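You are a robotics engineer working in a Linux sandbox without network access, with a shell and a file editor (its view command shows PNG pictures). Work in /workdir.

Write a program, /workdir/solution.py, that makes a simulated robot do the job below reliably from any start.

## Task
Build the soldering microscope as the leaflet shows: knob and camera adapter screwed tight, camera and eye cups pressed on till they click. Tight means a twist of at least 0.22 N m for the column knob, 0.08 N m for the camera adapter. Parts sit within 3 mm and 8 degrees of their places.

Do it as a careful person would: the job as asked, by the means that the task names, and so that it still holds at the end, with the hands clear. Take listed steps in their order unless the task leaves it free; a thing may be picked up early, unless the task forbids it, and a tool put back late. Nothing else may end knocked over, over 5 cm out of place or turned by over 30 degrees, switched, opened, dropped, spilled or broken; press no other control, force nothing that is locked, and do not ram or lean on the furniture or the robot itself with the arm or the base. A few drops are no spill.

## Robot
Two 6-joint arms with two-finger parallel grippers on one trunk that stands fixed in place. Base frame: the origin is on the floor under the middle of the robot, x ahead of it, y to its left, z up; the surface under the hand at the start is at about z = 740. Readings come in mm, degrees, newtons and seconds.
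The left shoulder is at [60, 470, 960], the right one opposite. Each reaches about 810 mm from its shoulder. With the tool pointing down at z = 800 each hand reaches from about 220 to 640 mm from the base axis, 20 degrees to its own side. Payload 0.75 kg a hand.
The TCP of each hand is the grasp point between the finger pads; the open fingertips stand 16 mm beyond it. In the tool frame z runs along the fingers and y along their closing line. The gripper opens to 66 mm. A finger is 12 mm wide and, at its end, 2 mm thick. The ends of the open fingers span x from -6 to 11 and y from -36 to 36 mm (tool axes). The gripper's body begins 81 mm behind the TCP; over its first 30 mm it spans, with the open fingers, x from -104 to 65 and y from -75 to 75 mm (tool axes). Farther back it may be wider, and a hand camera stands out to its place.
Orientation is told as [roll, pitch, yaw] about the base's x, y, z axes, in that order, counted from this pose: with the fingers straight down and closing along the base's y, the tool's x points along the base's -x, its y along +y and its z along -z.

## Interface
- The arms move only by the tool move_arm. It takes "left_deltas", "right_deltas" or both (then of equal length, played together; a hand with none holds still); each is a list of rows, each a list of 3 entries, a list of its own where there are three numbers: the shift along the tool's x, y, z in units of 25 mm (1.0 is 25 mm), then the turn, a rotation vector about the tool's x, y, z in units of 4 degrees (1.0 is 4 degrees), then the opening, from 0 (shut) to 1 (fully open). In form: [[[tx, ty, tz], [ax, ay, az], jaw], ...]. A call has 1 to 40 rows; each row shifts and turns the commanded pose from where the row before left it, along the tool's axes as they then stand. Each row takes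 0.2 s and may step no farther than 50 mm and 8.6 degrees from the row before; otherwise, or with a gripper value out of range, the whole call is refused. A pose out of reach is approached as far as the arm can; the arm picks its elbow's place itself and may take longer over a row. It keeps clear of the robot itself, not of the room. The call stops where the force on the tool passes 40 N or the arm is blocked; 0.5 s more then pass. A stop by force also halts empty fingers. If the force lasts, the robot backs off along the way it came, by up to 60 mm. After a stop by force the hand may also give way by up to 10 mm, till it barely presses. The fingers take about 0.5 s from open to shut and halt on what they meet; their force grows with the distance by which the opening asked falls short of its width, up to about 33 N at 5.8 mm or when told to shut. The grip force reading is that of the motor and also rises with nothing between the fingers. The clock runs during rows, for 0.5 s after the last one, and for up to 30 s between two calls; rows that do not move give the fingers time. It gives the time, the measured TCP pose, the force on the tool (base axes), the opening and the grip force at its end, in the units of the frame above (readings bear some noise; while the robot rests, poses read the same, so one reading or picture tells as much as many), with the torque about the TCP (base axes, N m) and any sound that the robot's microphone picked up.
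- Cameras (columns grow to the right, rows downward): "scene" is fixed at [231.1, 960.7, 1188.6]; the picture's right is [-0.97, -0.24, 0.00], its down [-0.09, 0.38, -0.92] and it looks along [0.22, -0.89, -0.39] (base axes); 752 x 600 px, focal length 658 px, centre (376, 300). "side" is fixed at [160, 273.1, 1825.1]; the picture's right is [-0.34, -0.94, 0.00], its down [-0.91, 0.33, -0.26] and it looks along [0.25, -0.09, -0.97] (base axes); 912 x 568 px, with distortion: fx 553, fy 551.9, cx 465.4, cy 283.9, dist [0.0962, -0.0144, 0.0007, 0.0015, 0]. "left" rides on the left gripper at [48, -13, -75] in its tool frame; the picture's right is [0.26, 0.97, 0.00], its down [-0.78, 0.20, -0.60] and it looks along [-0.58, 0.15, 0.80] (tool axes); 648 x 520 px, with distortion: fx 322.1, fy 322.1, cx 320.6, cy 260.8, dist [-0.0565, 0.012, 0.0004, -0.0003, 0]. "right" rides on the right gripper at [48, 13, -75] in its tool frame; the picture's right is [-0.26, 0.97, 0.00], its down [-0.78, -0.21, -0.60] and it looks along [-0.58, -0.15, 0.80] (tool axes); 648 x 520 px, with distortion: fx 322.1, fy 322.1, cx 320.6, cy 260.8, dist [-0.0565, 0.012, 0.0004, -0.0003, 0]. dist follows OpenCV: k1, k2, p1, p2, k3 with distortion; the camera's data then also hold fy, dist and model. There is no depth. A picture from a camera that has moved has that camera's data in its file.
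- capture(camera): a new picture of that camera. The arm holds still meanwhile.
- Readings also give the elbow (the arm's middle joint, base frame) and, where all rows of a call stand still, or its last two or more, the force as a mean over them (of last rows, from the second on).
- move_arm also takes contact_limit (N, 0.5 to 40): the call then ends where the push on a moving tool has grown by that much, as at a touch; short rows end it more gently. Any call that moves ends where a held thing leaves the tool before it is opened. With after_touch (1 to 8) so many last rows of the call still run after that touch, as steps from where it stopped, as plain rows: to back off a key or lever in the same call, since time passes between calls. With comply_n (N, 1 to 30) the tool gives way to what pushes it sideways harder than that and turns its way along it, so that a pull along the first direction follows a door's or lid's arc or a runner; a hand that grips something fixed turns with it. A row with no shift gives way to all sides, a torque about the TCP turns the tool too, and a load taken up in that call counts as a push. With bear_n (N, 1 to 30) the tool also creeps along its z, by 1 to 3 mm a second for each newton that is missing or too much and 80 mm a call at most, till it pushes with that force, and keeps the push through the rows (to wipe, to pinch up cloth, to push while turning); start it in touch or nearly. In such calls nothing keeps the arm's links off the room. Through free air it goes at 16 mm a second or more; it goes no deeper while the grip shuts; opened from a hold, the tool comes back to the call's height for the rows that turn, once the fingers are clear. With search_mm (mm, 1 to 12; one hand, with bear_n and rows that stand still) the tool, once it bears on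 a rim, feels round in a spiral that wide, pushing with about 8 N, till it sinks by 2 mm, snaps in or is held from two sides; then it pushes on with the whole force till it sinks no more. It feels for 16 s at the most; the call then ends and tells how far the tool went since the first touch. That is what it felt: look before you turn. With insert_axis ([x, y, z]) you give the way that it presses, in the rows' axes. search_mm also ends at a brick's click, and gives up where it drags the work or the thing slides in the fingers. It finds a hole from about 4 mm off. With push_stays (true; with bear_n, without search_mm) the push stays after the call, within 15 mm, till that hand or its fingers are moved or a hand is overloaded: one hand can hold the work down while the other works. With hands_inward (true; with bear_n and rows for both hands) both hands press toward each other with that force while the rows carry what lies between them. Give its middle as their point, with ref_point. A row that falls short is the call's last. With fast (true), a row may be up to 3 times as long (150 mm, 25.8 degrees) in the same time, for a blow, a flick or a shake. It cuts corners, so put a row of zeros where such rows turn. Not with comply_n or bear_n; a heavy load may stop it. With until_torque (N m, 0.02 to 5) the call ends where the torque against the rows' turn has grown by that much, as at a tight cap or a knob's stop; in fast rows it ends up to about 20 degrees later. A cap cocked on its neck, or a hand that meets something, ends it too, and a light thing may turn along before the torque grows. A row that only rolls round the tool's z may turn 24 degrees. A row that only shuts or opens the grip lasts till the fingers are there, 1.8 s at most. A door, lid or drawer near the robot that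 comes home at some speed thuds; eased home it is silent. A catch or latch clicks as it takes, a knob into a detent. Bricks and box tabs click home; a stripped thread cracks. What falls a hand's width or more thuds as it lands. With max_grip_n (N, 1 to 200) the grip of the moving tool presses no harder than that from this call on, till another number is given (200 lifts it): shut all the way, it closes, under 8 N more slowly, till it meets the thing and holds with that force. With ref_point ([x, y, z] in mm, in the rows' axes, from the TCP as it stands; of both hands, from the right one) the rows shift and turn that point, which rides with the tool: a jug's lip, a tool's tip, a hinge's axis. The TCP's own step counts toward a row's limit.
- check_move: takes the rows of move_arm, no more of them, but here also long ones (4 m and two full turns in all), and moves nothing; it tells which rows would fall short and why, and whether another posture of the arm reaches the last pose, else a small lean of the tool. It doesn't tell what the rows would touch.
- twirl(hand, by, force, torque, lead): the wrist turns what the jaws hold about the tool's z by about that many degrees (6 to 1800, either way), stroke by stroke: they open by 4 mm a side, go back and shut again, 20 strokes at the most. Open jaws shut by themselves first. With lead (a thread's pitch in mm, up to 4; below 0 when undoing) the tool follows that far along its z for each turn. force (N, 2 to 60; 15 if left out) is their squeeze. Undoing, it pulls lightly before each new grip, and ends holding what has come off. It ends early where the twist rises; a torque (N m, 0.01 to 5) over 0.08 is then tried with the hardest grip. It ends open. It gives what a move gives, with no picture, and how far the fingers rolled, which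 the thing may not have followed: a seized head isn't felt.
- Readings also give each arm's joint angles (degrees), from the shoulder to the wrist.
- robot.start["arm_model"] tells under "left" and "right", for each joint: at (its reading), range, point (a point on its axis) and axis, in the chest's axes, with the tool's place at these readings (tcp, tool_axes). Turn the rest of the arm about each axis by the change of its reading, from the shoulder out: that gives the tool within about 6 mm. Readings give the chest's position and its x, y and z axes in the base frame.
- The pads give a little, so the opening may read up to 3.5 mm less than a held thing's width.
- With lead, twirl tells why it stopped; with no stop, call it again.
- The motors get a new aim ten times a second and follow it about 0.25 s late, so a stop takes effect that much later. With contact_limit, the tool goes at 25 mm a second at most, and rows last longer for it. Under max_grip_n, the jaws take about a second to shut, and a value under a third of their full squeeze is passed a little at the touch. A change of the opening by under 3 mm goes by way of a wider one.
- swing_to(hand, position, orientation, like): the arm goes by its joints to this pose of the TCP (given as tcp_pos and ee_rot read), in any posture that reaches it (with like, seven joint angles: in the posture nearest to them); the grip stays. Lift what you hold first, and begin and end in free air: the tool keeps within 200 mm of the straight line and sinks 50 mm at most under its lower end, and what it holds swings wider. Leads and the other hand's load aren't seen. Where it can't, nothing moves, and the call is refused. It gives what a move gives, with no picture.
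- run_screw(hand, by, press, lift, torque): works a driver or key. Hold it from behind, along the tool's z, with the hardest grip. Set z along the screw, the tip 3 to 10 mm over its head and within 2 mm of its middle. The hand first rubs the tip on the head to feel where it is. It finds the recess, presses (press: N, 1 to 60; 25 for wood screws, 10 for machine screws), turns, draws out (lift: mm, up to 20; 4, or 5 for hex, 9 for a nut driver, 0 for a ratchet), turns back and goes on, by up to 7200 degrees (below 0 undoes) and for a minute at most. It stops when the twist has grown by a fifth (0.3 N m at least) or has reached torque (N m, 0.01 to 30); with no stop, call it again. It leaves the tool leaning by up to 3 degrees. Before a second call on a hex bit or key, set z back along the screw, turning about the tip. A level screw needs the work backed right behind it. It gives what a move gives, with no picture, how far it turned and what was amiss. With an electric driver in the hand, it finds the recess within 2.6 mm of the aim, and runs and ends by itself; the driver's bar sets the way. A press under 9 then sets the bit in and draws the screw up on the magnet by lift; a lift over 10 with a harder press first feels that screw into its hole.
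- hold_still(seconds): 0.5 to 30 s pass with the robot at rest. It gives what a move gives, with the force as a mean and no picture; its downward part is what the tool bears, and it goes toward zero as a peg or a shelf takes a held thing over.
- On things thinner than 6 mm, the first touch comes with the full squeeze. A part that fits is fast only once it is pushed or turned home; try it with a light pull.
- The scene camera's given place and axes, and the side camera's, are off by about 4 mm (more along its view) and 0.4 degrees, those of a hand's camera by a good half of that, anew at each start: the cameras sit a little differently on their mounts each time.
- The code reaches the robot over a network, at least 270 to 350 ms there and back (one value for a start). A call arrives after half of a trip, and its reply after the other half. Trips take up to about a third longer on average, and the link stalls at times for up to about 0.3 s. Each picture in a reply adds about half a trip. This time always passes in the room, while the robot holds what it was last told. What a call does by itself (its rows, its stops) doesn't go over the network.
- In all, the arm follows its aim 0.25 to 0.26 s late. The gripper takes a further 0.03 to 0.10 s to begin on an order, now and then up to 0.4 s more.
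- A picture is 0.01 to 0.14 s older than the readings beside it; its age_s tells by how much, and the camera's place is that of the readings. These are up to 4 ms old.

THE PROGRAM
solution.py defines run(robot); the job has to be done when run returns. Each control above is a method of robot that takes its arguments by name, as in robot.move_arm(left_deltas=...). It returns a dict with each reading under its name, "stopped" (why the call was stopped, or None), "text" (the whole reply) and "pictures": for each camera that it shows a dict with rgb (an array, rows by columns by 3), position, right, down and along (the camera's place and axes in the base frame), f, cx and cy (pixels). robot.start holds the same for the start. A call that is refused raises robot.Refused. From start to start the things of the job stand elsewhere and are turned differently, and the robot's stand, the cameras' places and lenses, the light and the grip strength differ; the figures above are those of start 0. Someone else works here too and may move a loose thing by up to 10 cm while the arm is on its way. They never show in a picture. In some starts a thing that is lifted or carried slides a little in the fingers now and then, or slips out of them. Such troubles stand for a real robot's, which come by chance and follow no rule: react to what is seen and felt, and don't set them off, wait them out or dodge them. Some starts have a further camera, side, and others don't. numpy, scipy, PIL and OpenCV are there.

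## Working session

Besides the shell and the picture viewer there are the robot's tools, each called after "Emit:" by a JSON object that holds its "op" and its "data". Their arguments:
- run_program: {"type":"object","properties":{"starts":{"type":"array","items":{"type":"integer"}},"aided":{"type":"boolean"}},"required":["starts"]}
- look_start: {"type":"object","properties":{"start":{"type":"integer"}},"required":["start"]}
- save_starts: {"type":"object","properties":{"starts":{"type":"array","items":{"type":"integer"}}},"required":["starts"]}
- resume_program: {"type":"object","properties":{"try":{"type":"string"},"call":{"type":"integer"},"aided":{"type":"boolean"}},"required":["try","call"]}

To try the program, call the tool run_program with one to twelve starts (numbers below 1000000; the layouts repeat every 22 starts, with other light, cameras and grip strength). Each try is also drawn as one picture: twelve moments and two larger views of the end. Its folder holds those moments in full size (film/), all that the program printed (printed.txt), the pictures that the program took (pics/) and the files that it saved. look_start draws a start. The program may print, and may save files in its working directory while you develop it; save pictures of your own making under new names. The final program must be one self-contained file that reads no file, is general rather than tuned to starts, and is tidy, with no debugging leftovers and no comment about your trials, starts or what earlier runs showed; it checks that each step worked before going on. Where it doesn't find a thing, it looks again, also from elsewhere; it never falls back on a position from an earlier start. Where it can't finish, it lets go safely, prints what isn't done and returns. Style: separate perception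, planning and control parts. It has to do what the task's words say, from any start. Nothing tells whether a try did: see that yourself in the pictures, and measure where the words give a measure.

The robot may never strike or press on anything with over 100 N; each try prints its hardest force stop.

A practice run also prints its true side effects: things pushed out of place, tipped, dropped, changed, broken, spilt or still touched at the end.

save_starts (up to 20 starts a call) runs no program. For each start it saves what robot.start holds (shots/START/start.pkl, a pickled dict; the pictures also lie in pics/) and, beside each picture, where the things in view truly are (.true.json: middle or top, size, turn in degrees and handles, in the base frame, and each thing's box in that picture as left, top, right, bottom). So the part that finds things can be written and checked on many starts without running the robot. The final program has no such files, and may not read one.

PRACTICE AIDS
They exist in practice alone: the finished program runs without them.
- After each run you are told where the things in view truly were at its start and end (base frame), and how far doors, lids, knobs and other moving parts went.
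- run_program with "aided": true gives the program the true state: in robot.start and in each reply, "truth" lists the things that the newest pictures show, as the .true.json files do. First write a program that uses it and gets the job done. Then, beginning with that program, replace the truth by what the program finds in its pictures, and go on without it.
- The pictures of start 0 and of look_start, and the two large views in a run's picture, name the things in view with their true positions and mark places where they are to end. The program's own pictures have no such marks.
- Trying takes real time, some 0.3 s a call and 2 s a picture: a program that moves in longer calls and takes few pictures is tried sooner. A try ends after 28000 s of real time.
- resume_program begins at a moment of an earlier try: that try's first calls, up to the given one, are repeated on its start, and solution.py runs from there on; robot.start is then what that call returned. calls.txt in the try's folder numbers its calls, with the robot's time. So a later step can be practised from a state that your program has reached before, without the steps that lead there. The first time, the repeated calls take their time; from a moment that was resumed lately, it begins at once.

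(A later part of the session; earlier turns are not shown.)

```bash
cd /workdir; cat src/head.py src/a_geometry.py
```

```text
"""Builds the soldering microscope of the leaflet with two arms."""

import math

import cv2
import numpy as np
# ======================================================================================
# Geometry: poses, solids and the arm's kinematics
# ======================================================================================

UP = np.array([0.0, 0.0, 1.0])


def rot_x(deg):
    c, s = math.cos(math.radians(deg)), math.sin(math.radians(deg))
    return np.array([[1, 0, 0], [0, c, -s], [0, s, c]])


def rot_y(deg):
    c, s = math.cos(math.radians(deg)), math.sin(math.radians(deg))
    return np.array([[c, 0, s], [0, 1, 0], [-s, 0, c]])


def rot_z(deg):
    c, s = math.cos(math.radians(deg)), math.sin(math.radians(deg))
    return np.array([[c, -s, 0], [s, c, 0], [0, 0, 1]])


def rot_vec(vector):
    """Rotation matrix of a rotation vector in degrees."""
    return cv2.Rodrigues(np.radians(np.asarray(vector, float)))[0]


def vec_of(rotation):
    """Rotation vector in degrees of a rotation matrix."""
    return np.degrees(cv2.Rodrigues(np.ascontiguousarray(rotation, float))[0].ravel())


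def unit(v):
    v = np.asarray(v, float)
    return v / np.maximum(np.linalg.norm(v, axis=-1, keepdims=True), 1e-12)


def norm(v):
    return float(np.linalg.norm(v))


def angle_between(a, b):
    return math.degrees(math.acos(np.clip(unit(a) @ unit(b), -1, 1)))


def wrap(deg, period=360.0):
    return (deg + period / 2) % period - period / 2


def swing(a, b):
    """Smallest rotation that takes direction a to direction b."""
    axis = np.cross(a, b)
    if norm(axis) < 1e-9:
        axis = np.cross(a, [0.6, 0.8, 0.013])
    return rot_vec(unit(axis) * angle_between(a, b))


def pose(position=(0, 0, 0), rotation=None):
    T = np.eye(4)
    T[:3, 3] = position
    if rotation is not None:
        T[:3, :3] = rotation
    return T


def inverse(T):
    return pose(-T[:3, :3].T @ T[:3, 3], T[:3, :3].T)


def apply(T, points):
    return np.asarray(points, float) @ T[:3, :3].T + T[:3, 3]


def shifted(T, offset):
    return pose(T[:3, 3] + offset, T[:3, :3])


def nudged(T, twist):
    """T shifted by twist[:3] (mm) and turned about its origin by twist[3:] (degrees), base axes."""
    return pose(T[:3, 3] + twist[:3], rot_vec(twist[3:6]) @ T[:3, :3])


def twist_between(A, B):
    """The twist that nudges pose A to pose B."""
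    return np.r_[B[:3, 3] - A[:3, 3], vec_of(B[:3, :3] @ A[:3, :3].T)]


def turned_about(T, point, rotation):
    return pose(point + rotation @ (T[:3, 3] - point), rotation @ T[:3, :3])


def yaw_of(T):
    return math.degrees(math.atan2(T[1, 0] - T[0, 1], T[0, 0] + T[1, 1]))


def tube(r, z0, z1, colour, bore=0.0, at=(0, 0, 0), turn=None, top=None):
    """A cylinder or tube along z of a frame placed by `at` and `turn`."""
    frame = pose(at, turn) @ pose((0, 0, (z0 + z1) / 2))
    return [(False, frame, (r, bore, (z1 - z0) / 2), colour, top or colour)]


def box(x, y, z, colour, at=(0, 0, 0), turn=None, top=None):
    """A box that spans the ranges x, y and z of a frame placed by `at` and `turn`."""
    spans = np.array([x, y, z], float)
    frame = pose(at, turn) @ pose(spans.mean(1))
    return [(True, frame, np.abs(spans[:, 1] - spans[:, 0]) / 2, colour, top or colour)]


def slab(x, y, z, r, colour, top=None):
    """A box whose upright edges are rounded."""
    pieces = box((x[0] + r, x[1] - r), y, z, colour, top=top)
    pieces += box(x, (y[0] + r, y[1] - r), z, colour, top=top)
    for cx in (x[0] + r, x[1] - r):
        for cy in (y[0] + r, y[1] - r):
            pieces += tube(r, z[0], z[1], colour, at=(cx, cy, 0), top=top)
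    return pieces


class Solid:
    """A union of boxes and tubes, with the colours of their sides and tops."""

    def __init__(self, is_box, frames, sizes, sides, tops):
        self.is_box, self.frames, self.sizes = is_box, frames, sizes
        self.sides, self.tops = sides, tops
        self.half = np.where(is_box[:, None], sizes, sizes[:, [0, 0, 2]])
        self.reach = np.where(is_box, np.linalg.norm(sizes, axis=1), np.hypot(sizes[:, 0], sizes[:, 2]))

    @staticmethod
    def of(pieces):
        columns = list(zip(*pieces))
        return Solid(np.array(columns[0], bool), *(np.array(c, float) for c in columns[1:]))

    @staticmethod
    def union(solids):
        return Solid(*(np.concatenate(c) for c in zip(*(s.columns() for s in solids))))

    def columns(self):
        return self.is_box, self.frames, self.sizes, self.sides, self.tops

    def __len__(self):
        return len(self.is_box)

    def placed(self, T):
        return Solid(self.is_box, T @ self.frames, self.sizes, self.sides, self.tops)

    def subset(self, keep):
        return Solid(*(c[keep] for c in self.columns()))

    def local(self, points):
        """Points in the frame of each piece: (pieces, points, 3)."""
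        return (points[None] - self.frames[:, None, :3, 3]) @ self.frames[:, :3, :3]

    def piece_distances(self, points):
        """Signed distance of each point from each piece: (pieces, points)."""
        p = np.abs(self.local(points))
        gap = p - self.sizes[:, None]
        round_ = ~self.is_box
        radius = np.hypot(p[round_, :, 0], p[round_, :, 1])
        bore = self.sizes[round_, 1:2]
        gap[round_, :, 0] = radius - self.sizes[round_, 0:1]
        gap[round_, :, 1] = np.where(bore > 0, bore - radius, -1e3)
        outside = np.maximum(gap, 0)
        return np.sqrt(np.einsum("mnk,mnk->mn", outside, outside)) + np.minimum(gap.max(2), 0)

    def distance(self, points, limit=60.0):
        """Signed distance of each point from the solid, cut off at limit."""
        low, high = points.min(0), points.max(0)
        extent = np.einsum("mij,mj->mi", np.abs(self.frames[:, :3, :3]), self.half) + limit
        centres = self.frames[:, :3, 3]
        near = ((centres + extent > low) & (centres - extent < high)).all(1)
        if not near.any():
            return np.full(len(points), limit)
        return np.minimum(self.subset(near).piece_distances(points).min(0), limit)

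    def cast(self, origin, rays):
        """First hit of unit rays: depth (inf for none), piece and outward normal."""
        count = len(rays)
        depth, piece, normal = np.full(count, np.inf), np.full(count, -1), np.zeros((count, 3))
        towards = self.frames[:, :3, 3] - origin
        ahead = towards @ rays.T
        miss = (towards ** 2).sum(1)[:, None] - ahead ** 2
        m, n = np.nonzero((miss < self.reach[:, None] ** 2) & (ahead > -self.reach[:, None]))
        if not len(m):
            return depth, piece, normal
        axes = self.frames[m, :3, :3]
        o = np.einsum("mi,mij->mj", -towards, self.frames[:, :3, :3])[m]
        d = np.einsum("ni,nij->nj", rays[n], axes)
        d[np.abs(d) < 1e-9] = 1e-9
        size, is_box = self.sizes[m], self.is_box[m]
        margin = size / np.abs(d)
        enter, leave = -o / d - margin, -o / d + margin
        a = d[:, 0] ** 2 + d[:, 1] ** 2
        middle = -(o[:, 0] * d[:, 0] + o[:, 1] * d[:, 1]) / a
        closest = o[:, 0] ** 2 + o[:, 1] ** 2 - a * middle ** 2
        outer = np.sqrt(np.maximum(size[:, 0] ** 2 - closest, 0) / a)
        inner = np.sqrt(np.maximum(size[:, 1] ** 2 - closest, 0) / a)
        enter[~is_box, :2] = (middle - outer)[~is_box, None]
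        leave[~is_box, :2] = (middle + outer)[~is_box, None]
        face, t = enter.argmax(1), enter.max(1)
        in_bore = ~is_box & (np.abs(t - middle) < inner)
        t = np.where(in_bore, middle + inner, t)
        hit = np.nonzero((t < leave.min(1)) & (t > 1.0))[0]
        hit = hit[np.argsort(-t[hit])]
        chosen = np.full(count, -1)
        chosen[n[hit]] = hit
        seen = chosen >= 0
        k = chosen[seen]
        local = -np.sign(d[k]) * np.eye(3)[face[k]]
        curved = ~is_box[k] & ((face[k] < 2) | in_bore[k])
        radial = unit((o[k] + d[k] * t[k, None]) * [1, 1, 0]) * np.where(in_bore[k], -1, 1)[:, None]
        local[curved] = radial[curved]
        depth[seen], piece[seen] = t[k], m[k]
        normal[seen] = np.einsum("nij,nj->ni", axes[k], local)
        return depth, piece, normal

    def outline(self, eye, spacings):
        """Points on the edges and, seen from eye, on the contours: piece, scaled place, tangent."""
        pieces, places, tangents = [], [], []

        def add(index, place, tangent):
            pieces.append(np.full(len(place), index))
            places.append(place)
            tangents.append(np.broadcast_to(tangent, place.shape))

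        def along(half, spacing):
            count = int(np.clip(2 * half / spacing, 1, 60))
            return (np.arange(count) + 0.5) / count * 2 - 1

        eyes = self.local(np.asarray(eye)[None])[:, 0]
        for index, (is_box, size, spacing) in enumerate(zip(self.is_box, self.sizes, spacings)):
            if is_box:
                for axis in range(3):
                    if size[axis] < spacing / 2:
                        continue
                    run = along(size[axis], spacing)
                    place = np.empty((4, len(run), 3))
                    place[:, :, axis] = run
                    place[:, :, (axis + 1) % 3] = [[1], [1], [-1], [-1]]
                    place[:, :, (axis + 2) % 3] = [[1], [-1], [1], [-1]]
                    add(index, place.reshape(-1, 3), np.eye(3)[axis])
                continue
            for share in (1.0, size[1] / size[0])[:1 + int(size[1] > 0)]:
                count = int(np.clip(2 * math.pi * size[0] * share / spacing, 10, 72))
                turn = np.arange(count) * (2 * math.pi / count)
                c, s = np.cos(turn), np.sin(turn)
                for end in (1.0, -1.0) if size[2] > 0.3 else (1.0,):
                    add(index, np.stack([c * share, s * share, 0 * c + end], 1), np.stack([-s, c, 0 * c], 1))
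            distance = math.hypot(*eyes[index, :2])
            if distance > size[0] and size[2] > spacing / 3:
                run = along(size[2], spacing)
                for sign in (1, -1):
                    turn = math.atan2(eyes[index, 1], eyes[index, 0]) + sign * math.acos(size[0] / distance)
                    add(index, np.stack([0 * run + math.cos(turn), 0 * run + math.sin(turn), run], 1), UP)
        return np.concatenate(pieces), np.concatenate(places), np.concatenate(tangents)

    def points_at(self, piece, place):
        frames = self.frames[piece]
        return np.einsum("nij,nj->ni", frames[:, :3, :3], place * self.half[piece]) + frames[:, :3, 3]

    def skin(self, spacing):
        """Points spread over the edges and flanks of the solid."""
        points = [self.points_at(*self.outline(eye, [spacing] * len(self))[:2])
                  for eye in ([900, 0, 0], [0, 900, 0], [640, 640, 0], [640, -640, 0])]
        points = np.concatenate(points)
        points = points[self.distance(points) > -0.3]
        return points[np.unique(np.round(points / (0.7 * spacing)), axis=0, return_index=True)[1]]


HANDS = ("left", "right")
SIDE = {"left": 1.0, "right": -1.0}
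OTHER = {"left": "right", "right": "left"}
TOOL_DOWN = np.diag([-1.0, 1.0, -1.0])
UPPER_ARM, FOREARM, WRIST_TO_TCP = np.array([60.0, 0.0, 300.0]), 300.0, 199.7
JOINT_LOW = np.array([-175.0, -104.0, 2.0, -175.0, -105.0, -175.0])
JOINT_HIGH = np.array([175.0, 70.0, 178.0, 175.0, 126.0, 175.0])


def shoulder(hand):
    return np.array([60.0, 470.0 * SIDE[hand], 960.0])


def chain(hand, q):
    """Tool pose, a point on each joint's axis and each axis, at the joint angles q."""
    s = -SIDE[hand]
    base = rot_z(s * q[0])
    upper = base @ rot_y(q[1])
    fore = upper @ rot_y(q[2])
    rolled = fore @ rot_z(s * q[3])
    tool = rolled @ rot_y(q[4]) @ rot_z(s * q[5])
    root = shoulder(hand)
    elbow = root + upper @ UPPER_ARM
    wrist = elbow + fore[:, 2] * FOREARM
    points = np.array([root, root, elbow, wrist, wrist, wrist])
    axes = np.array([s * UP, base[:, 1], base[:, 1], s * fore[:, 2], rolled[:, 1], s * tool[:, 2]])
    return pose(wrist + tool[:, 2] * WRIST_TO_TCP, tool), points, axes


def forward(hand, q):
    return chain(hand, q)[0]


def joints_for(hand, T):
    """Joint angles, elbow up and wrist bent forward, for a tool pose; None beyond the arm's length."""
    s = -SIDE[hand]
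    w = T[:3, 3] - T[:3, 2] * WRIST_TO_TCP - shoulder(hand)
    r = math.hypot(w[0], w[1])
    d, upper = math.hypot(r, w[2]), math.hypot(UPPER_ARM[0], UPPER_ARM[2])
    if not 120 < d < upper + FOREARM:
        return None
    azimuth, lean = math.degrees(math.atan2(w[1], w[0])), math.degrees(math.atan2(r, w[2]))
    a = math.degrees(math.acos((upper ** 2 + d * d - FOREARM ** 2) / (2 * upper * d)))
    b = math.degrees(math.acos((FOREARM ** 2 + d * d - upper ** 2) / (2 * FOREARM * d)))
    lift = lean - a - math.degrees(math.atan2(UPPER_ARM[0], UPPER_ARM[2]))
    M = (rot_z(azimuth) @ rot_y(lean + b)).T @ T[:3, :3]
    return np.array([s * azimuth, lift, lean + b - lift, s * math.degrees(math.atan2(M[1, 2], M[0, 2])),
                     math.degrees(math.acos(max(-1.0, min(1.0, M[2, 2])))),
                     s * math.degrees(math.atan2(M[2, 1], -M[2, 0]))])
```

```bash
cd /workdir; cat src/c_vision.py; cat dev/pm.py
```

```text
# ======================================================================================
# Perception: pictures, edges and pose fitting
# ======================================================================================


def sample(image, uv):
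    """Bilinear values of an image at pixel places of any shape."""
    flat = np.asarray(uv, np.float32).reshape(-1, 2)
    padded = np.concatenate([flat, np.zeros((-len(flat) % 256, 2), np.float32)]).reshape(-1, 256, 2)
    values = cv2.remap(image, padded, None, cv2.INTER_LINEAR, borderMode=cv2.BORDER_REPLICATE)
    return values.reshape(-1, *image.shape[2:])[:len(flat)].reshape(uv.shape[:-1] + image.shape[2:])


class View:
    """A picture with its lens, its camera's pose and the convex bodies that block its sight."""

    def __init__(self, picture):
        self.image = np.asarray(picture["rgb"], np.float32)
        self.focal = np.array([picture["f"], picture.get("fy") or picture["f"]], float)
        self.centre = np.array([picture["cx"], picture["cy"]], float)
        self.dist = np.array(picture["dist"] if picture.get("dist") is not None else np.zeros(5), float)
        u, _, vt = np.linalg.svd(np.array([picture["right"], picture["down"], picture["along"]], float).T)
        self.pose = pose(picture["position"], u @ vt)
        self.size = np.array(self.image.shape[1::-1])
        self.blockers = []
        self.gain = np.ones(3)

    @property
    def eye(self):
        return self.pose[:3, 3]

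    def project(self, points):
        p = (np.asarray(points, float) - self.eye) @ self.pose[:3, :3]
        flat = np.clip(p[..., :2] / np.maximum(p[..., 2:], 1.0), -2, 2)
        x, y = flat[..., 0], flat[..., 1]
        k1, k2, p1, p2 = self.dist[:4]
        r2 = x * x + y * y
        grow = 1 + k1 * np.minimum(r2, 2.5) + k2 * np.minimum(r2, 2.5) ** 2
        uv = np.stack([x * grow + 2 * p1 * x * y + p2 * (r2 + 2 * x * x),
                       y * grow + p1 * (r2 + 2 * y * y) + 2 * p2 * x * y], -1) * self.focal + self.centre
        return np.where(p[..., 2:] > 10, uv, -1e4)

    def rays(self, uv):
        lens = np.array([[self.focal[0], 0, self.centre[0]], [0, self.focal[1], self.centre[1]], [0, 0, 1]])
        flat = cv2.undistortPoints(np.asarray(uv, float).reshape(-1, 1, 2), lens, self.dist).reshape(-1, 2)
        return unit(np.c_[flat, np.ones(len(flat))]) @ self.pose[:3, :3].T

    def on_level(self, uv, z):
        rays = self.rays(uv)
        return self.eye + rays * ((z - self.eye[2]) / np.minimum(rays[:, 2:], -1e-3))

    def inside(self, uv, margin=4):
        return ((uv > margin) & (uv < self.size - 1 - margin)).all(-1)

    def pixel_size(self, point):
        """Millimetres that a pixel spans at a point."""
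        return max(float((point - self.eye) @ self.pose[:3, 2]), 20.0) / self.focal[0]

    def blocked_depth(self, rays):
        """Depth at which each ray enters one of the blocking bodies."""
        depth = np.full(len(rays), np.inf)
        for planes in self.blockers:
            height = planes[:, :3] @ self.eye + planes[:, 3]
            slope = rays @ planes[:, :3].T
            t = -height / np.where(np.abs(slope) < 1e-9, 1e-9, slope)
            enter = np.where(slope < 0, t, -np.inf).max(1)
            leave = np.where(slope >= 0, t, np.inf).min(1)
            depth = np.where((enter < leave) & (enter > 0), np.minimum(depth, enter), depth)
        return depth

    def shade(self, scene, rays):
        """Expected depth, piece, normal and colour along rays; mirrors and the unknown are NaN."""
        depth, piece, normal = scene.cast(self.eye, rays)
        on_top = np.einsum("ni,ni->n", normal, scene.frames[piece, :3, 2]) > 0.9
        colour = np.where(on_top[:, None], scene.tops[piece], scene.sides[piece])
        colour = colour * (0.64 + 0.36 * np.clip(normal[:, 2:], -0.5, 1)) * self.gain
        colour[piece < 0] = np.nan
        return depth, piece, normal, colour


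class Edges:
    """Points on the visible edges of a solid in a view, with the contrast expected across them."""

    def __init__(self, view, solid, others, step=4.0, limit=260):
        sizes = np.linalg.norm(solid.frames[:, :3, 3] - view.eye, axis=1) / view.focal[0]
        piece, place, tangent = solid.outline(view.eye, np.maximum(step * sizes, 1.0))
        points = solid.points_at(piece, place)
        uv = view.project(points)
        self.total = 0
        keep = np.nonzero(view.inside(uv))[0]
        piece, place, points, uv = piece[keep], place[keep], points[keep], uv[keep]
        contour = ~solid.is_box[piece] & (tangent[keep, 2] == 1)
        tangent = np.einsum("nij,nj->ni", solid.frames[piece, :3, :3], tangent[keep])
        sight = points - view.eye
        depth = np.linalg.norm(sight, axis=1)
        across = np.cross(unit(sight), tangent)
        clear = np.linalg.norm(across, axis=1) > 0.2
        across = unit(across)
        pixel = (depth / view.focal[0])[:, None]
        scene = Solid.union([solid] + list(others))
        rays = unit(np.concatenate([sight + across * pixel * k for k in (-0.1, 0.1, -1.6, 1.6)]))
        hit, which, normal, colour = (a.reshape(4, len(points), *a.shape[1:]) for a in view.shade(scene, rays))
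        own = (which[:2] >= 0) & (which[:2] < len(solid)) & (hit[:2] < depth + 4 * np.sqrt(pixel[:, 0]))
        jump = np.abs(np.minimum(hit[0], 1e5) - np.minimum(hit[1], 1e5)) > 1.5
        crease = np.einsum("ni,ni->n", normal[0], normal[1]) < 0.8
        painted = np.nan_to_num(np.abs(colour[0] - colour[1]).sum(1)) > 30
        painted |= np.isnan(colour[0, :, 0]) != np.isnan(colour[1, :, 0])
        in_sight = (hit[:2] > depth - 1.2) | (contour & (which[:2] == piece))
        clear &= own.any(0) & in_sight.all(0) & (jump | crease | painted)
        clear &= hit[2:].min(0) > depth - 25
        for k in (-3.0, 3.0):
            clear &= view.blocked_depth(unit(sight + across * pixel * k)) > depth + 1.0
        contrast = colour[3] - colour[2]
        clear &= ~(np.linalg.norm(contrast, axis=1) < 7)
        keep = np.nonzero(clear)[0]
        keep = keep[np.unique(np.round(uv[keep] / 1.5), axis=0, return_index=True)[1]]
        self.total = len(keep)
        keep = np.sort(keep)[np.linspace(0, len(keep) - 1, min(limit, len(keep))).astype(int)]
        self.piece, self.place, self.points, self.uv = piece[keep], place[keep], points[keep], uv[keep]
        run = unit(view.project(self.points + 0.2 * tangent[keep]) - self.uv)
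        side = view.project(self.points + 0.2 * across[keep]) - self.uv
        self.normal = run[:, ::-1] * [1, -1]
        self.normal *= np.sign((self.normal * side).sum(1))[:, None]
        self.contrast = np.nan_to_num(contrast[keep])
        self.sure = np.linalg.norm(self.contrast, axis=1) > 55
        self.outward = np.where(jump[keep], np.where(hit[1, keep] > hit[0, keep], 1.0, -1.0), 0.0)

    def __len__(self):
        return len(self.points)

    def response(self, gradient):
        """How well gradients (points, places, colour) answer to the expected contrast."""
        length = np.linalg.norm(gradient, axis=2)
        along = np.einsum("npc,nc->np", gradient, unit(self.contrast))
        return np.where(self.sure[:, None], np.maximum(1.5 * along - 0.5 * length, 0), 0.8 * length)

    def match(self, view, reach):
        """Offset (pixels) along each normal of the best edge in reach, its weight, and its brighter side."""
        steps = np.arange(-math.ceil(reach) - 2, math.ceil(reach) + 2.1, 0.5)
        line = self.uv[:, None] + self.normal[:, None] * steps[:, None]
        run = (self.normal[:, ::-1] * [1, -1])[:, None]
        profile = sum(sample(view.image, line + k * run) for k in (-1, 0, 1)) / 3
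        gradient = profile[:, 3:] - profile[:, :-3]
        steps = (steps[3:] + steps[:-3]) / 2
        response = self.response(gradient)
        middle = response[:, 1:-1]
        peak = (middle >= response[:, :-2]) & (middle > response[:, 2:])
        strength = middle / (middle + 14.0)
        score = peak * strength ** 2 * np.exp(-0.5 * (steps[1:-1] / reach) ** 2)
        rows, best = np.arange(len(self)), score.argmax(1)
        before, top, after = (response[rows, best + k] for k in range(3))
        offset = steps[best + 1] + 0.25 * (before - after) / np.minimum(before - 2 * top + after, -1e-6)
        weight = np.where((score[rows, best] > 0) & (top > 5), strength[rows, best], 0.0)
        return offset, weight, np.sign(gradient[rows, best + 1].sum(1))

    def best_shift(self, view, reach, rolls=(0.0,)):
        """Shift of the picture (pixels) and roll about the edges' middle that match best."""
        step = max(1.0, reach / 14)
        image = cv2.GaussianBlur(view.image, (0, 0), 0.6 * step)
        axis = np.arange(-reach, reach + 0.1, step)
        shifts = np.stack(np.meshgrid(axis, axis), -1).reshape(-1, 2)
        middle, best = self.uv.mean(0), (-1.0, shifts[0], 0.0)
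        for roll in rolls:
            turn = rot_z(roll)[:2, :2]
            places = ((self.uv - middle) @ turn.T + middle)[:, None] + shifts
            across = (self.normal @ turn.T * step)[:, None]
            response = self.response(sample(image, places + across) - sample(image, places - across))
            score = (response / (response + 35.0) * view.inside(places, 1)).mean(0)
            score *= 1 - 0.12 * (shifts ** 2).sum(1) / reach ** 2
            best = max(best, (score.max(), shifts[score.argmax()], roll), key=lambda entry: entry[0])
        return best[1], best[2]

    def gradient(self, view):
        """Change of each point's place across its edge (pixels) with its place in space."""
        moved = view.project(self.points[:, None] + 0.05 * np.eye(3))
        return np.einsum("nkc,nc->nk", moved - self.uv[:, None], self.normal) / 0.05


def twist_rows(gradient, points, origin):
    """Change of the edges' places with a twist about origin."""
    return np.c_[gradient, np.radians(np.cross(points - origin, gradient))]
# parametric dev models
import numpy as np
NAN=(np.nan,)*3
BLACK=(62,62,68);WHITE=(225,225,222);GREEN=(75,150,120);WOOD=(175,168,152);BLUE=(50,125,215);YEL=(205,160,40);RED=(200,75,65);BROWN=(100,75,50);LENS=(45,47,55);NAVY=(55,70,130);BRASS=(170,140,50);STEEL=(200,200,205)
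P=dict(matx=160,maty=400,matr=10,bx0=-88,bx1=132,by=85,br=15,bz1=20,bz2=25,rx=28.7,ry=50.7,lpy=70,lpx=0,lpr=4,lph=14,cpx=42,cpy=34,cpr=2.5,cph=9,colx=100,cr0=23,cz0=33,cr1=15,cz1=125,cr2=12,cz2=202,cr3=4,cz3=210,
 pl_x=28,pl_y=50,pl_z=9,
 cl_r=8,cl_h=17,cl_w=4.5,cl_l=46,cl_z0=3,cl_z1=5,
 la_r0=12,la_z0=14,la_r1=8,la_z1=45,la_hx=7,la_hz=52,la_hr=11,la_hl=15,la_a=25,
 rl_r=42,rl_b=23,rl_z0=0,rl_z1=16,rl_x=95,rl_hr=21,rl_hb=13,rl_h=24,rl_w=14,rl_bz0=2,rl_bz1=14,rl_dx=60,
 le_r0=22,le_z0=9,le_r=28,le_h=19,le_r1=21,le_r2=9,
 sl_r=17,sl_b=13,sl_h=22,
 fa_r=35,fa_b=24,fa_z0=0,fa_z1=16,fa_x=98,fa_hr=21,fa_hb=13,fa_h=44,fa_x0=45,fa_x1=80,fa_w=18,fa_bz0=2,fa_bz1=40,fa_kx=62,fa_kz=22,fa_kr=17,fa_k0=28,fa_k1=44,fa_nw=13,fa_nz=14,
 wa_r=18,wa_b=13,wa_h=4,
 kn_r=20,kn_h=24,kn_r0=19,kn_z0=10,
 zo_r0=22,zo_z0=28,zo_r=29,zo_z1=68,zo_r2=19,zo_h=78,zo_r3=15,
 he_x0=-36,he_x1=28,he_y=52,he_r=10,he_z0=8,he_z1=32,he_px=8,he_pr=11,he_pz=38,he_tx=-18,he_ty=32,he_ta=30,he_tr=14.5,he_tb=12,he_tl=30,he_fr=24,
 ep_r0=11,ep_z0=18,ep_r=15,ep_z1=43,ep_r2=12,ep_h=49,ep_g=28,ep_r1=14.5,ep_z2=37,
 ad_r=16,ad_z=29,ad_r1=11.5,ad_h=38,
 ca_r=22,ca_h=34,ca_r0=15,ca_z0=6,
 cu_r=17,cu_b=12.5,cu_h=14)
def models(P,ns):
    tube,box,slab,Solid,rot_x,rot_y=[ns[k] for k in 'tube box slab Solid rot_x rot_y'.split()]
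    class p: pass
    p.__dict__; p=type('p',(),P)
    M={}
    M['mat']=slab((-p.matx,p.matx),(-p.maty,p.maty),(0,9),p.matr,BROWN,GREEN)
    b=slab((p.bx0,p.bx1),(-p.by,p.by),(9,p.bz1),p.br,BLACK)+slab((p.bx0,p.bx1),(-p.by,p.by),(p.bz1,p.bz2),p.br,WHITE)+box((p.lpx-p.rx,p.lpx+p.rx),(-p.ry,p.ry),(p.bz2-.1,p.bz2+.02),BLACK)
    for s in(1,-1): b+=tube(p.lpr,p.bz2,p.bz2+p.lph,NAN,at=(p.lpx,s*p.lpy,0))+tube(p.cpr,p.bz2,p.bz2+p.cph,NAN,at=(p.cpx,s*p.cpy,0))
    a=(p.colx,0,0)
    M['base']=b+tube(p.cr0,p.bz2,p.cz0,BLACK,at=a)+tube(p.cr1,p.cz0,p.cz1,NAN,at=a)+tube(p.cr2,p.cz1,p.cz2,NAN,at=a)+tube(p.cr3,p.cz2,p.cz3,NAN,at=a)
    M['plate']=box((-p.pl_x,p.pl_x),(-p.pl_y,p.pl_y),(0,p.pl_z),BLUE)
    M['clip']=tube(p.cl_r,0,p.cl_h,NAN)+box((-p.cl_l,-4),(-p.cl_w,p.cl_w),(p.cl_z0,p.cl_z1),NAN)
    M['lamp']=tube(p.la_r0,0,p.la_z0,BLACK)+tube(p.la_r1,p.la_z0,p.la_z1,YEL)+tube(p.la_hr,-p.la_hl,p.la_hl,YEL,at=(p.la_hx,0,p.la_hz),turn=rot_y(90+p.la_a))
    M['light']=tube(p.rl_r,p.rl_z0,p.rl_z1,BLACK,p.rl_b)+tube(p.rl_hr,0,p.rl_h,BLACK,p.rl_hb,at=(p.rl_x,0,0))+box((36,p.rl_x-15),(-p.rl_w,p.rl_w),(p.rl_bz0,p.rl_bz1),BLACK)+tube(4.5,p.rl_bz1,p.rl_bz1+.5,RED,at=(p.rl_dx,0,0))
    M['lens']=tube(p.le_r0,0,p.le_z0,BLACK)+tube(p.le_r,p.le_z0,p.le_h,RED)+tube(p.le_r1,p.le_h,p.le_h+.05,LENS)+tube(p.le_r2,p.le_h,p.le_h+.1,NAVY)
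    M['sleeve']=tube(p.sl_r,0,p.sl_h,BRASS,p.sl_b)
    f=tube(p.fa_r,p.fa_z0,p.fa_z1,WHITE,p.fa_b)+tube(p.fa_hr,0,p.fa_h,WHITE,p.fa_hb,at=(p.fa_x,0,0))+box((p.fa_x0,p.fa_x1),(-p.fa_w,p.fa_w),(p.fa_bz0,p.fa_bz1),WHITE)+box((28,50),(-p.fa_nw,p.fa_nw),(2,p.fa_nz),WHITE)
    for s in(90,-90): f+=tube(p.fa_kr,p.fa_k0,p.fa_k1,BLACK,at=(p.fa_kx,0,p.fa_kz),turn=rot_x(s))
    M['arm']=f
    M['washer']=tube(p.wa_r,0,p.wa_h,BLACK,p.wa_b)
    M['knob']=tube(p.kn_r0,0,p.kn_z0,BLACK)+tube(p.kn_r,p.kn_z0,p.kn_h,BLACK)
    M['zoom']=tube(p.zo_r0,0,p.zo_z0,BLACK)+tube(p.zo_r,p.zo_z0,p.zo_z1,WHITE)+tube(p.zo_r2,p.zo_z1,p.zo_h,NAN)+tube(p.zo_r3,p.zo_h,p.zo_h+.05,LENS)
    h=slab((p.he_x0,p.he_x1),(-p.he_y,p.he_y),(p.he_z0,p.he_z1),p.he_r,WHITE)+tube(p.he_pr,p.he_z1,p.he_pz,NAN,at=(p.he_px,0,0))+tube(p.he_fr,0,p.he_z0,BLACK,at=(p.he_px,0,0))
    for s in(1,-1): h+=tube(p.he_tr,-8,p.he_tl,BLACK,p.he_tb,at=(p.he_tx,s*p.he_ty,p.he_z1),turn=rot_y(-p.he_ta))
    M['head']=h
    M['eyepiece']=tube(p.ep_r0,0,p.ep_z0,NAN)+tube(p.ep_r1,p.ep_z0,p.ep_z2,BLACK)+tube(p.ep_r,p.ep_z2,p.ep_z1,BLACK)+tube(p.ep_r2,p.ep_z1,p.ep_h,BLACK)+tube(p.ep_r1+.05,p.ep_g-1,p.ep_g+1,YEL)+tube(4.4,p.ep_h,p.ep_h+.05,NAVY)
    M['adapter']=tube(p.ad_r,0,p.ad_z,NAN)+tube(p.ad_r1,p.ad_z,p.ad_h,BLACK)+tube(3.5,p.ad_h,p.ad_h+.05,NAVY)
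    M['camera']=tube(p.ca_r0,0,p.ca_z0,BLACK)+tube(p.ca_r,p.ca_z0,p.ca_h,BLUE)
    M['cup']=tube(p.cu_r,0,p.cu_h,BLACK,p.cu_b)
    return {k:Solid.of(v) for k,v in M.items()}
```

```bash
cd /workdir; cat dev/lib.py dev/load.py dev/mont.py dev/geo.py dev/ba.py; cat solution.py
```

```text
import numpy as np, time, pickle, cv2
from scipy.spatial.transform import Rotation as Rot
R0=np.diag([-1.,1,-1])
SG={'left':1,'right':-1}
import math
def cs(a): a=math.radians(a); return math.cos(a),math.sin(a)
def Rx(a): c,s=cs(a); return np.array([[1,0,0],[0,c,-s],[0,s,c]])
def Ry(a): c,s=cs(a); return np.array([[c,0,s],[0,1,0],[-s,0,c]])
def Rz(a): c,s=cs(a); return np.array([[c,-s,0],[s,c,0],[0,0,1]])
def pose(r,h):
    R=Rot.from_euler('xyz',r[h+'_ee_rot'],degrees=True).as_matrix()@R0
    return np.array(r[h+'_tcp_pos'],float),R
def q6(r,h):
    q=r[h+'_joint angles']; return np.array([q[0],q[1],q[3],q[4],q[5],q[6]],float)
LO=np.array([-175,-104,2,-175,-105,-175.]);HI=np.array([175,70,178,175,126,175.])
def fk(h,q,full=False):
    s=-SG[h]
    p=np.array([60,470*SG[h],960.]); R=Rz(s*q[0])@Ry(q[1]); pts=[p]
    p=p+R@[60,0,300]; R=R@Ry(q[2]); pts.append(p)
    p=p+R@[0,0,300]; R=R@Rz(s*q[3])@Ry(q[4])@Rz(s*q[5]); pts.append(p)
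    p=p+R@[0,0,199.7]
    return (p,R,pts) if full else (p,R)
def ik(h,p,R):
    s=-SG[h]; w=p-R[:,2]*199.7-[60,470*SG[h],960]
    az=np.degrees(np.arctan2(w[1],w[0])); r=np.hypot(w[0],w[1]); d=np.hypot(r,w[2]); L1=np.hypot(60,300);L2=300
    if d>L1+L2-0.01 or d<180: return None
    a=np.degrees(np.arccos((L1*L1+d*d-L2*L2)/(2*L1*d))); b=np.degrees(np.arccos((L2*L2+d*d-L1*L1)/(2*L2*d)))
    e=np.degrees(np.arctan2(r,w[2])); q2=e-a-11.31; q3=e+b-q2
    M=(Rz(az)@Ry(q2+q3)).T@R
    q5=np.degrees(np.arccos(np.clip(M[2,2],-1,1))); q4=np.degrees(np.arctan2(M[1,2],M[0,2])); q6_=np.degrees(np.arctan2(M[2,1],-M[2,0]))
    if abs(q4)>90 and q5<60: q4-=180*np.sign(q4); q5=-q5; q6_-=180*np.sign(q6_)
    return np.array([s*az,q2,q3,s*q4,q5,s*q6_])
def ok(h,p,R,m=2):
    q=ik(h,p,R); return q is not None and (q>LO+m).all() and (q<HI-m).all()
def toolR(h,p,tilt,roll=0):
    az=np.degrees(np.arctan2(p[1]-470*SG[h],p[0]-60))
    return Rz(az)@Ry(-tilt)@R0@Rz(roll)
def rows_to(p,R,p1,R1,jaw,step=40,ang=7):
    rv=Rot.from_matrix(R.T@R1).as_rotvec()
    n=int(max(1,np.ceil(np.linalg.norm(p1-p)/step),np.ceil(np.degrees(np.linalg.norm(rv))/ang)))
    rows=[];Rk=R
    for k in range(n):
        rows.append([list(Rk.T@(p1-p)/n/25),list(np.degrees(rv)/n/4),jaw])
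        Rk=Rk@Rot.from_rotvec(rv/n).as_matrix()
    return rows
def orth(M):
    U,_,Vt=np.linalg.svd(M);return U@Vt
CT={'left':orth(np.array([[0.26,0.97,0],[-0.78,0.2,-0.6],[-0.58,0.15,0.8]]).T),'right':orth(np.array([[-0.26,0.97,0],[-0.78,-0.21,-0.6],[-0.58,-0.15,0.8]]).T)}
CP={'left':np.array([48,-13,-75.]),'right':np.array([48,13,-75.])}
class Bot:
    def __init__(s,robot): s.rb=robot; s.r=robot.start; s.log=[]; s.jaw={'left':1.,'right':1.}
    def call(s,name,**k):
        r=getattr(s.rb,name)(**k)
        if 'left_tcp_pos' in r: s.r=r
        s.log.append((name,k,{a:b for a,b in r.items() if a!='pictures'},r.get('pictures'),{a:b for a,b in s.r.items() if a not in('pictures','text')})); return r
    def go(s,h,p1,R1,jaw=None,step=40,**k):
        if jaw is not None: s.jaw[h]=jaw
        p,R=pose(s.r,h); rows=rows_to(p,R,np.array(p1,float),R1,s.jaw[h],step)
        rows.append([[0,0,0],[0,0,0],s.jaw[h]])
        for i in range(0,len(rows),40): r=s.call('move_arm',**{h+'_deltas':rows[i:i+40]},**k)
        return r
    def cap(s,c): return s.call('capture',camera=c)['pictures'][c]
    def save(s): pickle.dump(s.log,open('log.pkl','wb'))
G=np.array([[x,y,z] for x in(-104,-50,0,65) for y in(-75,-35,0,35,75) for z in(-81,-111,-150)]+[[x,y,z] for x in(-10,15) for y in(-40,0,40) for z in(16,-20,-50)]+[[65,y,-60] for y in(-25,25)],float)
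def clear(h,q,col,floor=822):
    p,R,pts=fk(h,q,True); P=p+G@R.T
    A=np.array([pts[1]+(pts[2]-pts[1])*t for t in np.linspace(0,1,10)]+[pts[2]+(p-pts[2])*t for t in(0.2,0.4)])
    def dcol(P): return np.sqrt((P[:,0]-col[0])**2+(P[:,1]-col[1])**2+np.maximum(P[:,2]-960,0)**2)
    d=min(dcol(P).min()-45,dcol(A).min()-60,P[:,2].min()-floor)
    lf=(P[:,0]-(col[0]+75+(P[:,2]-740)*0.55))[(np.abs(P[:,1]-col[1]-170)<260)]
    if len(lf): d=min(d,-lf.max())
    return d
def jrows(h,p,R,qs,jaw):
    rows=[]
    for q in qs:
        p1,R1=fk(h,q); rows+=rows_to(p,R,p1,R1,jaw,48,8.3); p,R=p1,R1
    return rows
def jpath(h,qa,qb):
    n=int(np.ceil(max(np.abs(qb-qa)/[3.5,3.5,4,7,7,7])))+1
    return [qa+(qb-qa)*t for t in np.linspace(0,1,n+1)[1:]]
def gojoint(b,h,qb,col,floor=822,jaw=1.):
    qa=q6(b.r,h); path=jpath(h,qa,qb)
    if min(clear(h,q,col,floor) for q in path)<-8:
        up=lambda q:np.array([q[0],min(q[1],15),70,q[3],q[4],q[5]])
        path=jpath(h,qa,up(qa))+jpath(h,up(qa),up(qb))+jpath(h,up(qb),qb)
    rows=jrows(h,*pose(b.r,h),path,jaw)+[[[0,0,0],[0,0,0],jaw]]
    for i in range(0,len(rows),40): r=b.call('move_arm',**{h+'_deltas':rows[i:i+40]})
    if r['stopped']: print('STOP',r['stopped'])
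    return r
def lookq(h,P,d,want,col,rng,floor=822,n=3000,off=(0,-0.15)):
    best=None
    ray=CT[h]@np.array([off[0],off[1],1.]); ray/=np.linalg.norm(ray)
    for k in range(n):
        R=toolR(h,P,rng.uniform(-35,75),rng.uniform(-170,170))@Ry(0)
        R=Rz(rng.normal()*25)@R
        v=R@ray; c=1-v@want
        if best and c>best[0]: continue
        p=P-v*d-R@CP[h]
        q=ik(h,p,R)
        if q is None or (q<LO+3).any() or (q>HI-3).any() or q[2]<25 or abs(q[3])>80 or q[4]<15: continue
        if clear(h,q,col,floor)<0: continue
        best=(c,q)
def dirv(az,el): return np.array([np.cos(np.radians(el))*np.cos(np.radians(az)),np.cos(np.radians(el))*np.sin(np.radians(az)),-np.sin(np.radians(el))])
PARK={'left':np.array([-20,0,80,0,95,0.]),'right':np.array([-20,0,80,0,95,0.])}
import glob,os,sys,json,pickle,time
_ns=globals()
def load(*names):
    for f in ['head']+list(names):
        p=glob.glob(f'/workdir/src/{f}*.py')[0]; exec(compile(open(p).read(),p,'exec'),_ns)
import sys, cv2, numpy as np
def mont(files, out, cols=3, scale=1.0, size=None):
    ims=[cv2.imread(f) if isinstance(f,str) else f for f in files]
    ims=[i for i in ims if i is not None]
    if size is None:
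        w=int(max(i.shape[1] for i in ims)*scale); h=int(max(i.shape[0] for i in ims)*scale)
    else: w,h=size
    rows=(len(ims)+cols-1)//cols
    M=np.zeros((rows*h,cols*w,3),np.uint8)
    for k,i in enumerate(ims):
        s=min(w/i.shape[1],h/i.shape[0])
        j=cv2.resize(i,(int(i.shape[1]*s),int(i.shape[0]*s)),interpolation=cv2.INTER_AREA if s<1 else cv2.INTER_CUBIC)
        M[(k//cols)*h:(k//cols)*h+j.shape[0],(k%cols)*w:(k%cols)*w+j.shape[1]]=j
    cv2.imwrite(out,M)
if __name__=='__main__':
    mont(sys.argv[4:],sys.argv[1],int(sys.argv[2]),float(sys.argv[3]))
import numpy as np, cv2, json, pickle
def cam_ray(c,uv):
    K=np.array([[c['f'],0,c['cx']],[0,c.get('fy',c['f']),c['cy']],[0,0,1.]])
    d=np.array(c.get('dist',[0]*5),float)
    n=cv2.undistortPoints(np.array(uv,float).reshape(-1,1,2),K,d).reshape(-1,2)
    R=np.array([c['right'],c['down'],c['along']],float).T
    r=np.c_[n,np.ones(len(n))]@R.T
    return np.array(c['position'],float), r
def onplane(c,uv,z):
    o,r=cam_ray(c,uv); return o+r*((z-o[2])/r[:,2:3])
def tri(cs,uvs):
    A=np.zeros((3,3));b=np.zeros(3)
    for c,uv in zip(cs,uvs):
        o,r=cam_ray(c,uv); r=r[0]/np.linalg.norm(r[0]); P=np.eye(3)-np.outer(r,r); A+=P;b+=P@o
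    return np.linalg.solve(A,b)
def proj(c,P):
    R=np.array([c['right'],c['down'],c['along']],float)
    q=(np.asarray(P,float)-c['position'])@R.T
    x=q[...,0]/q[...,2];y=q[...,1]/q[...,2];k=c.get('dist',[0]*5);r2=x*x+y*y;g=1+k[0]*r2+k[1]*r2*r2
    xd=x*g+2*k[2]*x*y+k[3]*(r2+2*x*x);yd=y*g+k[2]*(r2+2*y*y)+2*k[3]*x*y
    return np.stack([c['f']*xd+c['cx'],c.get('fy',c['f'])*yd+c['cy']],-1)
def rect(c,z,xr=(200,900),yr=(-800,600),res=2.):
    X,Y=np.meshgrid(np.arange(xr[1],xr[0],-res),np.arange(yr[1],yr[0],-res),indexing='ij')
    uv=proj(c,np.stack([X,Y,X*0+z],-1)).astype(np.float32)
    return cv2.remap(np.ascontiguousarray(c['rgb'][...,::-1]),uv[...,0],uv[...,1],cv2.INTER_LINEAR)
import sys; sys.path.insert(0,'/workdir/dev')
import load as L; L.load('a_','c_'); globals().update({k:v for k,v in L._ns.items() if not k.startswith('_')})
import pm, copy
from scipy.spatial import ConvexHull
from mont import mont
import lib
NS=L._ns
def ldview(f):
    c=json.load(open(f[:-4]+'.json')); c['rgb']=cv2.imread(f)[...,::-1]
    v=View(c); v.name=f; v.read=v.pose.copy(); v.hand=f.split('_')[-1][:-4]
    if v.hand in HANDS:
        # crude finger blockers as cones from picture polygons
        polys=[[(0,165),(222,155),(220,190),(55,520),(0,520)],[(436,208),(418,238),(485,520),(648,520),(648,345)],[(595,80),(630,40),(648,40),(648,150),(625,150)]]
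        v.polys=[np.array(p,float) if v.hand=='left' else np.array(p,float)*[-1,1]+[645,0] for p in polys]
    else: v.polys=[]
    return v
def setblock(v):
    v.blockers=[]
    for p in v.polys:
        c=p.mean(0); r=v.rays(c+(p-c)*1.08); pts=np.r_[v.eye+r*20,v.eye+r*30]; v.blockers.append(ConvexHull(pts).equations)
def table(T): return Solid.of(box((-200,500),(-640,600),(-20,0),pm.WOOD)).placed(T)
class Scene:
    def __init__(s,P,bodies): s.P=dict(P); s.B=bodies; s.up()
    def up(s): s.M=pm.models(s.P,NS)
    def T(s,n): return s.B['mat' if n=='base' else n][1]
    def solid(s,n): return s.M[s.B[n][0]].placed(s.T(n))
    def edges(s,v,names,step=4):
        setblock(v); S={n:s.solid(n) for n in s.B}; S['table']=table(s.B['mat'][1]); out={}
        for n in names:
            c=S[n].frames[:,:3,3]
            if n not in('mat','base') and not v.inside(v.project(c),-40).any(): continue
            try: e=Edges(v,S[n],[S[k] for k in S if k!=n],step)
            except Exception as x: continue
            if len(e)>8: out[n]=e
        return out
def draw(v,E,crop=None,z=1,g=0.75,m=False):
    im=(255*(v.image[...,::-1]/255)**g).astype('uint8')
    x0,y0,x1,y1=crop if crop is not None else (0,0,*v.size)
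    im=cv2.warpAffine(im,np.array([[z,0,-x0*z],[0,z,-y0*z]],float),(int((x1-x0)*z),int((y1-y0)*z)),flags=cv2.INTER_CUBIC)
    for n,e in E.items():
        for uv in e.uv: cv2.circle(im,tuple(((uv-[x0,y0])*z*8).astype(int).tolist()),7,(255,0,255),-1,cv2.LINE_AA,3)
    cv2.putText(im,v.name.split('/')[-1][:5],(3,13),0,0.45,(0,0,255))
    return im
class Cat(Edges):
    def __init__(s,es):
        for k in('uv','normal','contrast','sure','points'): setattr(s,k,np.concatenate([getattr(e,k) for e in es]))
        idx=np.linspace(0,len(s.uv)-1,min(250,len(s.uv))).astype(int)
        for k in('uv','normal','contrast','sure','points'): setattr(s,k,getattr(s,k)[idx])
def coarse(sc,v,names,reach=36,rolls=(-6,-4,-2,0,2,4,6)):
    E=sc.edges(v,names)
    if not E: return
    c=Cat(list(E.values())); sh,roll=c.best_shift(v,reach,rolls); mid=c.uv.mean(0)
    a=v.rays((c.uv-mid)@rot_z(roll)[:2,:2].T+mid+sh); b=unit(c.points-v.eye)
    U,_,Vt=np.linalg.svd(b.T@a); R=U@np.diag([1,1,np.linalg.det(U@Vt)])@Vt
    v.pose=pose(v.eye,R@v.pose[:3,:3])
def adjust(sc,views,names,free={},params=(),reach=3,iters=2,camsig=(15,4),quiet=False,psig=5):
    # free: name -> sigma(6)
    for it in range(iters):
        iv={id(v):7*i for i,v in enumerate(views)}; n=7*len(views); ib={}
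        for b in free: ib[b]=n; n+=6
        ip={k:n+i for i,k in enumerate(params)}; n+=len(params)
        Mp={k:pm.models({**sc.P,k:sc.P[k]+0.05},NS) for k in params}
        blocks=[]
        for v in views:
            v.stat={}
            for b,e in sc.edges(v,names).items():
                off,w,br=e.match(v,reach); g=e.gradient(v); cols=list(range(iv[id(v)],iv[id(v)]+7)); J=[-twist_rows(g,e.points,v.eye),-br[:,None]]
                bb='mat' if b=='base' else b
                if bb in ib: cols+=list(range(ib[bb],ib[bb]+6)); J.append(twist_rows(g,e.points,sc.T(b)[:3,3]))
                for k in params:
                    A,Bm=sc.M[sc.B[b][0]],Mp[k][sc.B[b][0]]
                    if np.array_equal(A.sizes,Bm.sizes) and np.array_equal(A.frames,Bm.frames): continue
                    pl=e.place.copy(); rr=np.hypot(pl[:,0],pl[:,1]); m=~A.is_box[e.piece]&(rr<0.99); pl[m,:2]*=((Bm.sizes[e.piece[m],1]/Bm.sizes[e.piece[m],0])/rr[m])[:,None]
                    d=Bm.placed(sc.T(b)).points_at(e.piece,pl)-e.points
                    if np.abs(d).max()>1e-6: cols.append(ip[k]); J.append(((d*g).sum(1)/0.05)[:,None])
                blocks.append((v,b,np.array(cols),np.concatenate(J,1),off,w))
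        H0=np.zeros(n); g0=np.zeros(n)
        for v in views:
            i=iv[id(v)]; s=np.r_[[camsig[0]]*3,[camsig[1]]*3,0.2]; H0[i:i+7]=1/s**2; g0[i:i+6]=twist_between(v.pose,v.read)/s[:6]**2
        for b,s in free.items():
            s=np.array(s,float); H0[ib[b]:ib[b]+6]=1/s**2; g0[ib[b]:ib[b]+6]=twist_between(sc.B[b][1],sc.B[b][2])/s**2
        for k in params: H0[ip[k]]=1/psig**2+1e-9
        x=np.zeros(n)
        for c in (reach,reach*.7,max(reach*.45,1),max(reach*.3,.8)):
            H=np.diag(H0); gg=g0.copy()
            for v,b,cols,J,off,w in blocks:
                r=off-J@x[cols]; ww=w/(1+(r/(c*.6))**2)**2; H[np.ix_(cols,cols)]+=J.T@(J*ww[:,None]); gg[cols]+=J.T@(ww*off)
                v.stat[b]=(len(r),((np.abs(r)<1)&(w>0)).mean())
            x=np.linalg.solve(H,gg)
        C=np.linalg.inv(H)
        for v in views: i=iv[id(v)]; v.pose=nudged(v.pose,x[i:i+6]); v.cov=C[i:i+6,i:i+6]; v.bias=x[i+6]
        for b in free: sc.B[b][1]=nudged(sc.B[b][1],x[ib[b]:ib[b]+6])
        for k in params: sc.P[k]+=x[ip[k]]
        sc.up()
    if params and not quiet: print(' '.join(f'{k}={sc.P[k]:.1f}'+(f'({C[ip[k],ip[k]]**.5:.1f})' if C[ip[k],ip[k]]>.04 else '') for k in params))
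def score(v): 
    n=sum(a for a,b in v.stat.values()); return float(sum(a*b for a,b in v.stat.values())/max(n,1))
def save(sc,views,f='/workdir/dev/ba.pkl'): pickle.dump((sc.P,sc.B,{v.name:(v.pose,getattr(v,'cov',None),getattr(v,'stat',{})) for v in views}),open(f,'wb'))
def restore(f='/workdir/dev/ba.pkl'):
    P,B,V=pickle.load(open(f,'rb')); views=[]
    for n,(T,c,st) in V.items(): v=ldview(n); v.pose,v.cov,v.stat=T,c,st; views.append(v)
    return Scene({**pm.P,**P},B),views
def closeups(sc,views,n,k=4,px=330,rad=None):
    S=sc.solid(n); pts=S.skin(6); c=(pts.min(0)+pts.max(0))/2; rad=rad or np.linalg.norm(pts-c,axis=1).max()*1.1
    cand=[]
    for v in views:
        if v.inside(v.project(c),30) and n in v.stat: cand.append((v.pixel_size(c)*(1+norm(v.project(c)-v.centre)/250)*(1.4-0.9*np.hypot(*unit(c-v.eye)[:2])),id(v),v))
    out=[]
    for _,_,v in sorted(cand)[:k]:
        u=v.project(c); r=rad/v.pixel_size(c); out.append(draw(v,sc.edges(v,[n],2.5),(u[0]-r,u[1]-r,u[0]+r,u[1]+r),px/2/r,0.65))
    return out+[np.zeros((px,px,3),'uint8')]*(k-len(out))
import sys; sys.path.insert(0,'/workdir/dev')
from lib import *
np.set_printoptions(precision=2,suppress=True,linewidth=200)
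def run(robot):
    b=Bot(robot); rng=np.random.default_rng(0); col=(550,-110)
    f=open('out.txt','w'); P=lambda *a:print(*a,file=f,flush=True)
    for h in SG: gojoint(b,h,PARK[h],col)
    h='right'; p=np.array([560,-200,920.]); R=toolR(h,p,35); gojoint(b,h,ik(h,p,R),(550,100))
    P('err',pose(b.r,h)[0]-p, q6(b.r,h)-ik(h,p,R))
    def step(rows,**k):
        p0,R0_=pose(b.r,h); b.call('move_arm',**{h+'_deltas':[[list(R0_.T@np.array(d,float)/25),[0,0,0],1.] for d in rows]},**k); return pose(b.r,h)[0]-p0
    P('zero',[step([[0,0,0]]) for k in range(3)])
    for ax in range(3):
        for s in (1,-1):
            d=np.eye(3)[ax]*s; P('step',d,np.array([step([d]) for k in range(6)]).cumsum(0).tolist().__repr__().replace('000000','')[:0],*np.array([step([d]) for k in range(0)]))
            L=b.log[-7:]; P('   ',*[np.array(l[4][h+'_tcp_pos'])-L[0][4][h+'_tcp_pos'] for l in L[1:]],'F',b.r[h+'_wrist_force'])
    for d in ([10,0,0],[-10,0,0],[0,10,0],[0,-10,0],[0,0,10],[0,0,-10]):
        P('big',d,step([d]),step([[0,0,0]]*5),b.r[h+'_wrist_force'])
    # gripper pictures
    p=np.array([400,-60,930.]); R=Rz(0)@R0; gojoint(b,h,ik(h,p,R),(550,300))
    for j in (1,.7,.4,.15,0):
        b.call('move_arm',right_deltas=[[[0,0,0],[0,0,0],j]]*4); b.cap('right'); P('jaw',j,b.r['right_opening'],b.r['right_gripper_force'],len(b.log))
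    b.call('move_arm',right_deltas=[[[0,0,0],[0,0,0],.6]]*4)
    tp=np.array([330,170,960.]); 
    for tilt,roll in ((55,0),):
        q=ik('left',tp,toolR('left',tp,tilt,roll)); gojoint(b,'left',q,col,jaw=.6)
    for roll in (0,-45,-90,45):
        gojoint(b,h,ik(h,p,R@Rz(roll)),(550,300),jaw=.6); b.cap('left'); P('view',roll,len(b.log))
    gojoint(b,'left',PARK['left'],col)
    bl=np.array([712,268,741.]);br=np.array([712,-150,741.]);v=np.array([150,0,263.]);n=np.array([-.87,0,.5])
    for a,bb in ((.92,.17),(.8,.17),(.85,.45),(.85,.72)):
        c=bl+(br-bl)*a+v*bb
        for d in (125,150,180,220,260):
            best=None
            for k in range(4000):
                R=Rz(rng.normal()*20)@toolR(h,c,rng.uniform(20,90),rng.uniform(-170,170)); ray=CT[h]@[0,-.1,1]; w=R@ray/np.linalg.norm(ray)
                if -w@n<.8 or (best and -w@n<best[0]): continue
                p=c-w*d-R@CP[h]; q=ik(h,p,R)
                if q is None or (q<LO+3).any() or (q>HI-3).any() or q[2]<25 or abs(q[3])>80 or q[4]<15: continue
                Q=p+G@R.T; pts=fk(h,q,True)[2]; A=np.array([pts[1]+(pts[2]-pts[1])*t for t in np.linspace(0,1,10)]+[pts[2]+(p-pts[2])*t for t in(0.2,0.4)])
                dc=lambda P:np.sqrt((P[:,0]-col[0])**2+(P[:,1]-col[1])**2+np.maximum(P[:,2]-960,0)**2).min()
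                if ((Q-bl)@n).min()<12 or Q[:,2].min()<795 or dc(Q)<45 or dc(A)<60: continue
                best=(-w@n,q)
            if best: break
        if best:
            if a==.92: q=best[1].copy(); q[0]=20; q[1]=30; gojoint(b,h,q,col,700)
            rows=jrows(h,*pose(b.r,h),jpath(h,q6(b.r,h),best[1]),1.); b.call('move_arm',right_deltas=rows[:40]); b.cap(h); P('leaf',a,bb,d,best[0],b.r['stopped'])
    b.save()
```

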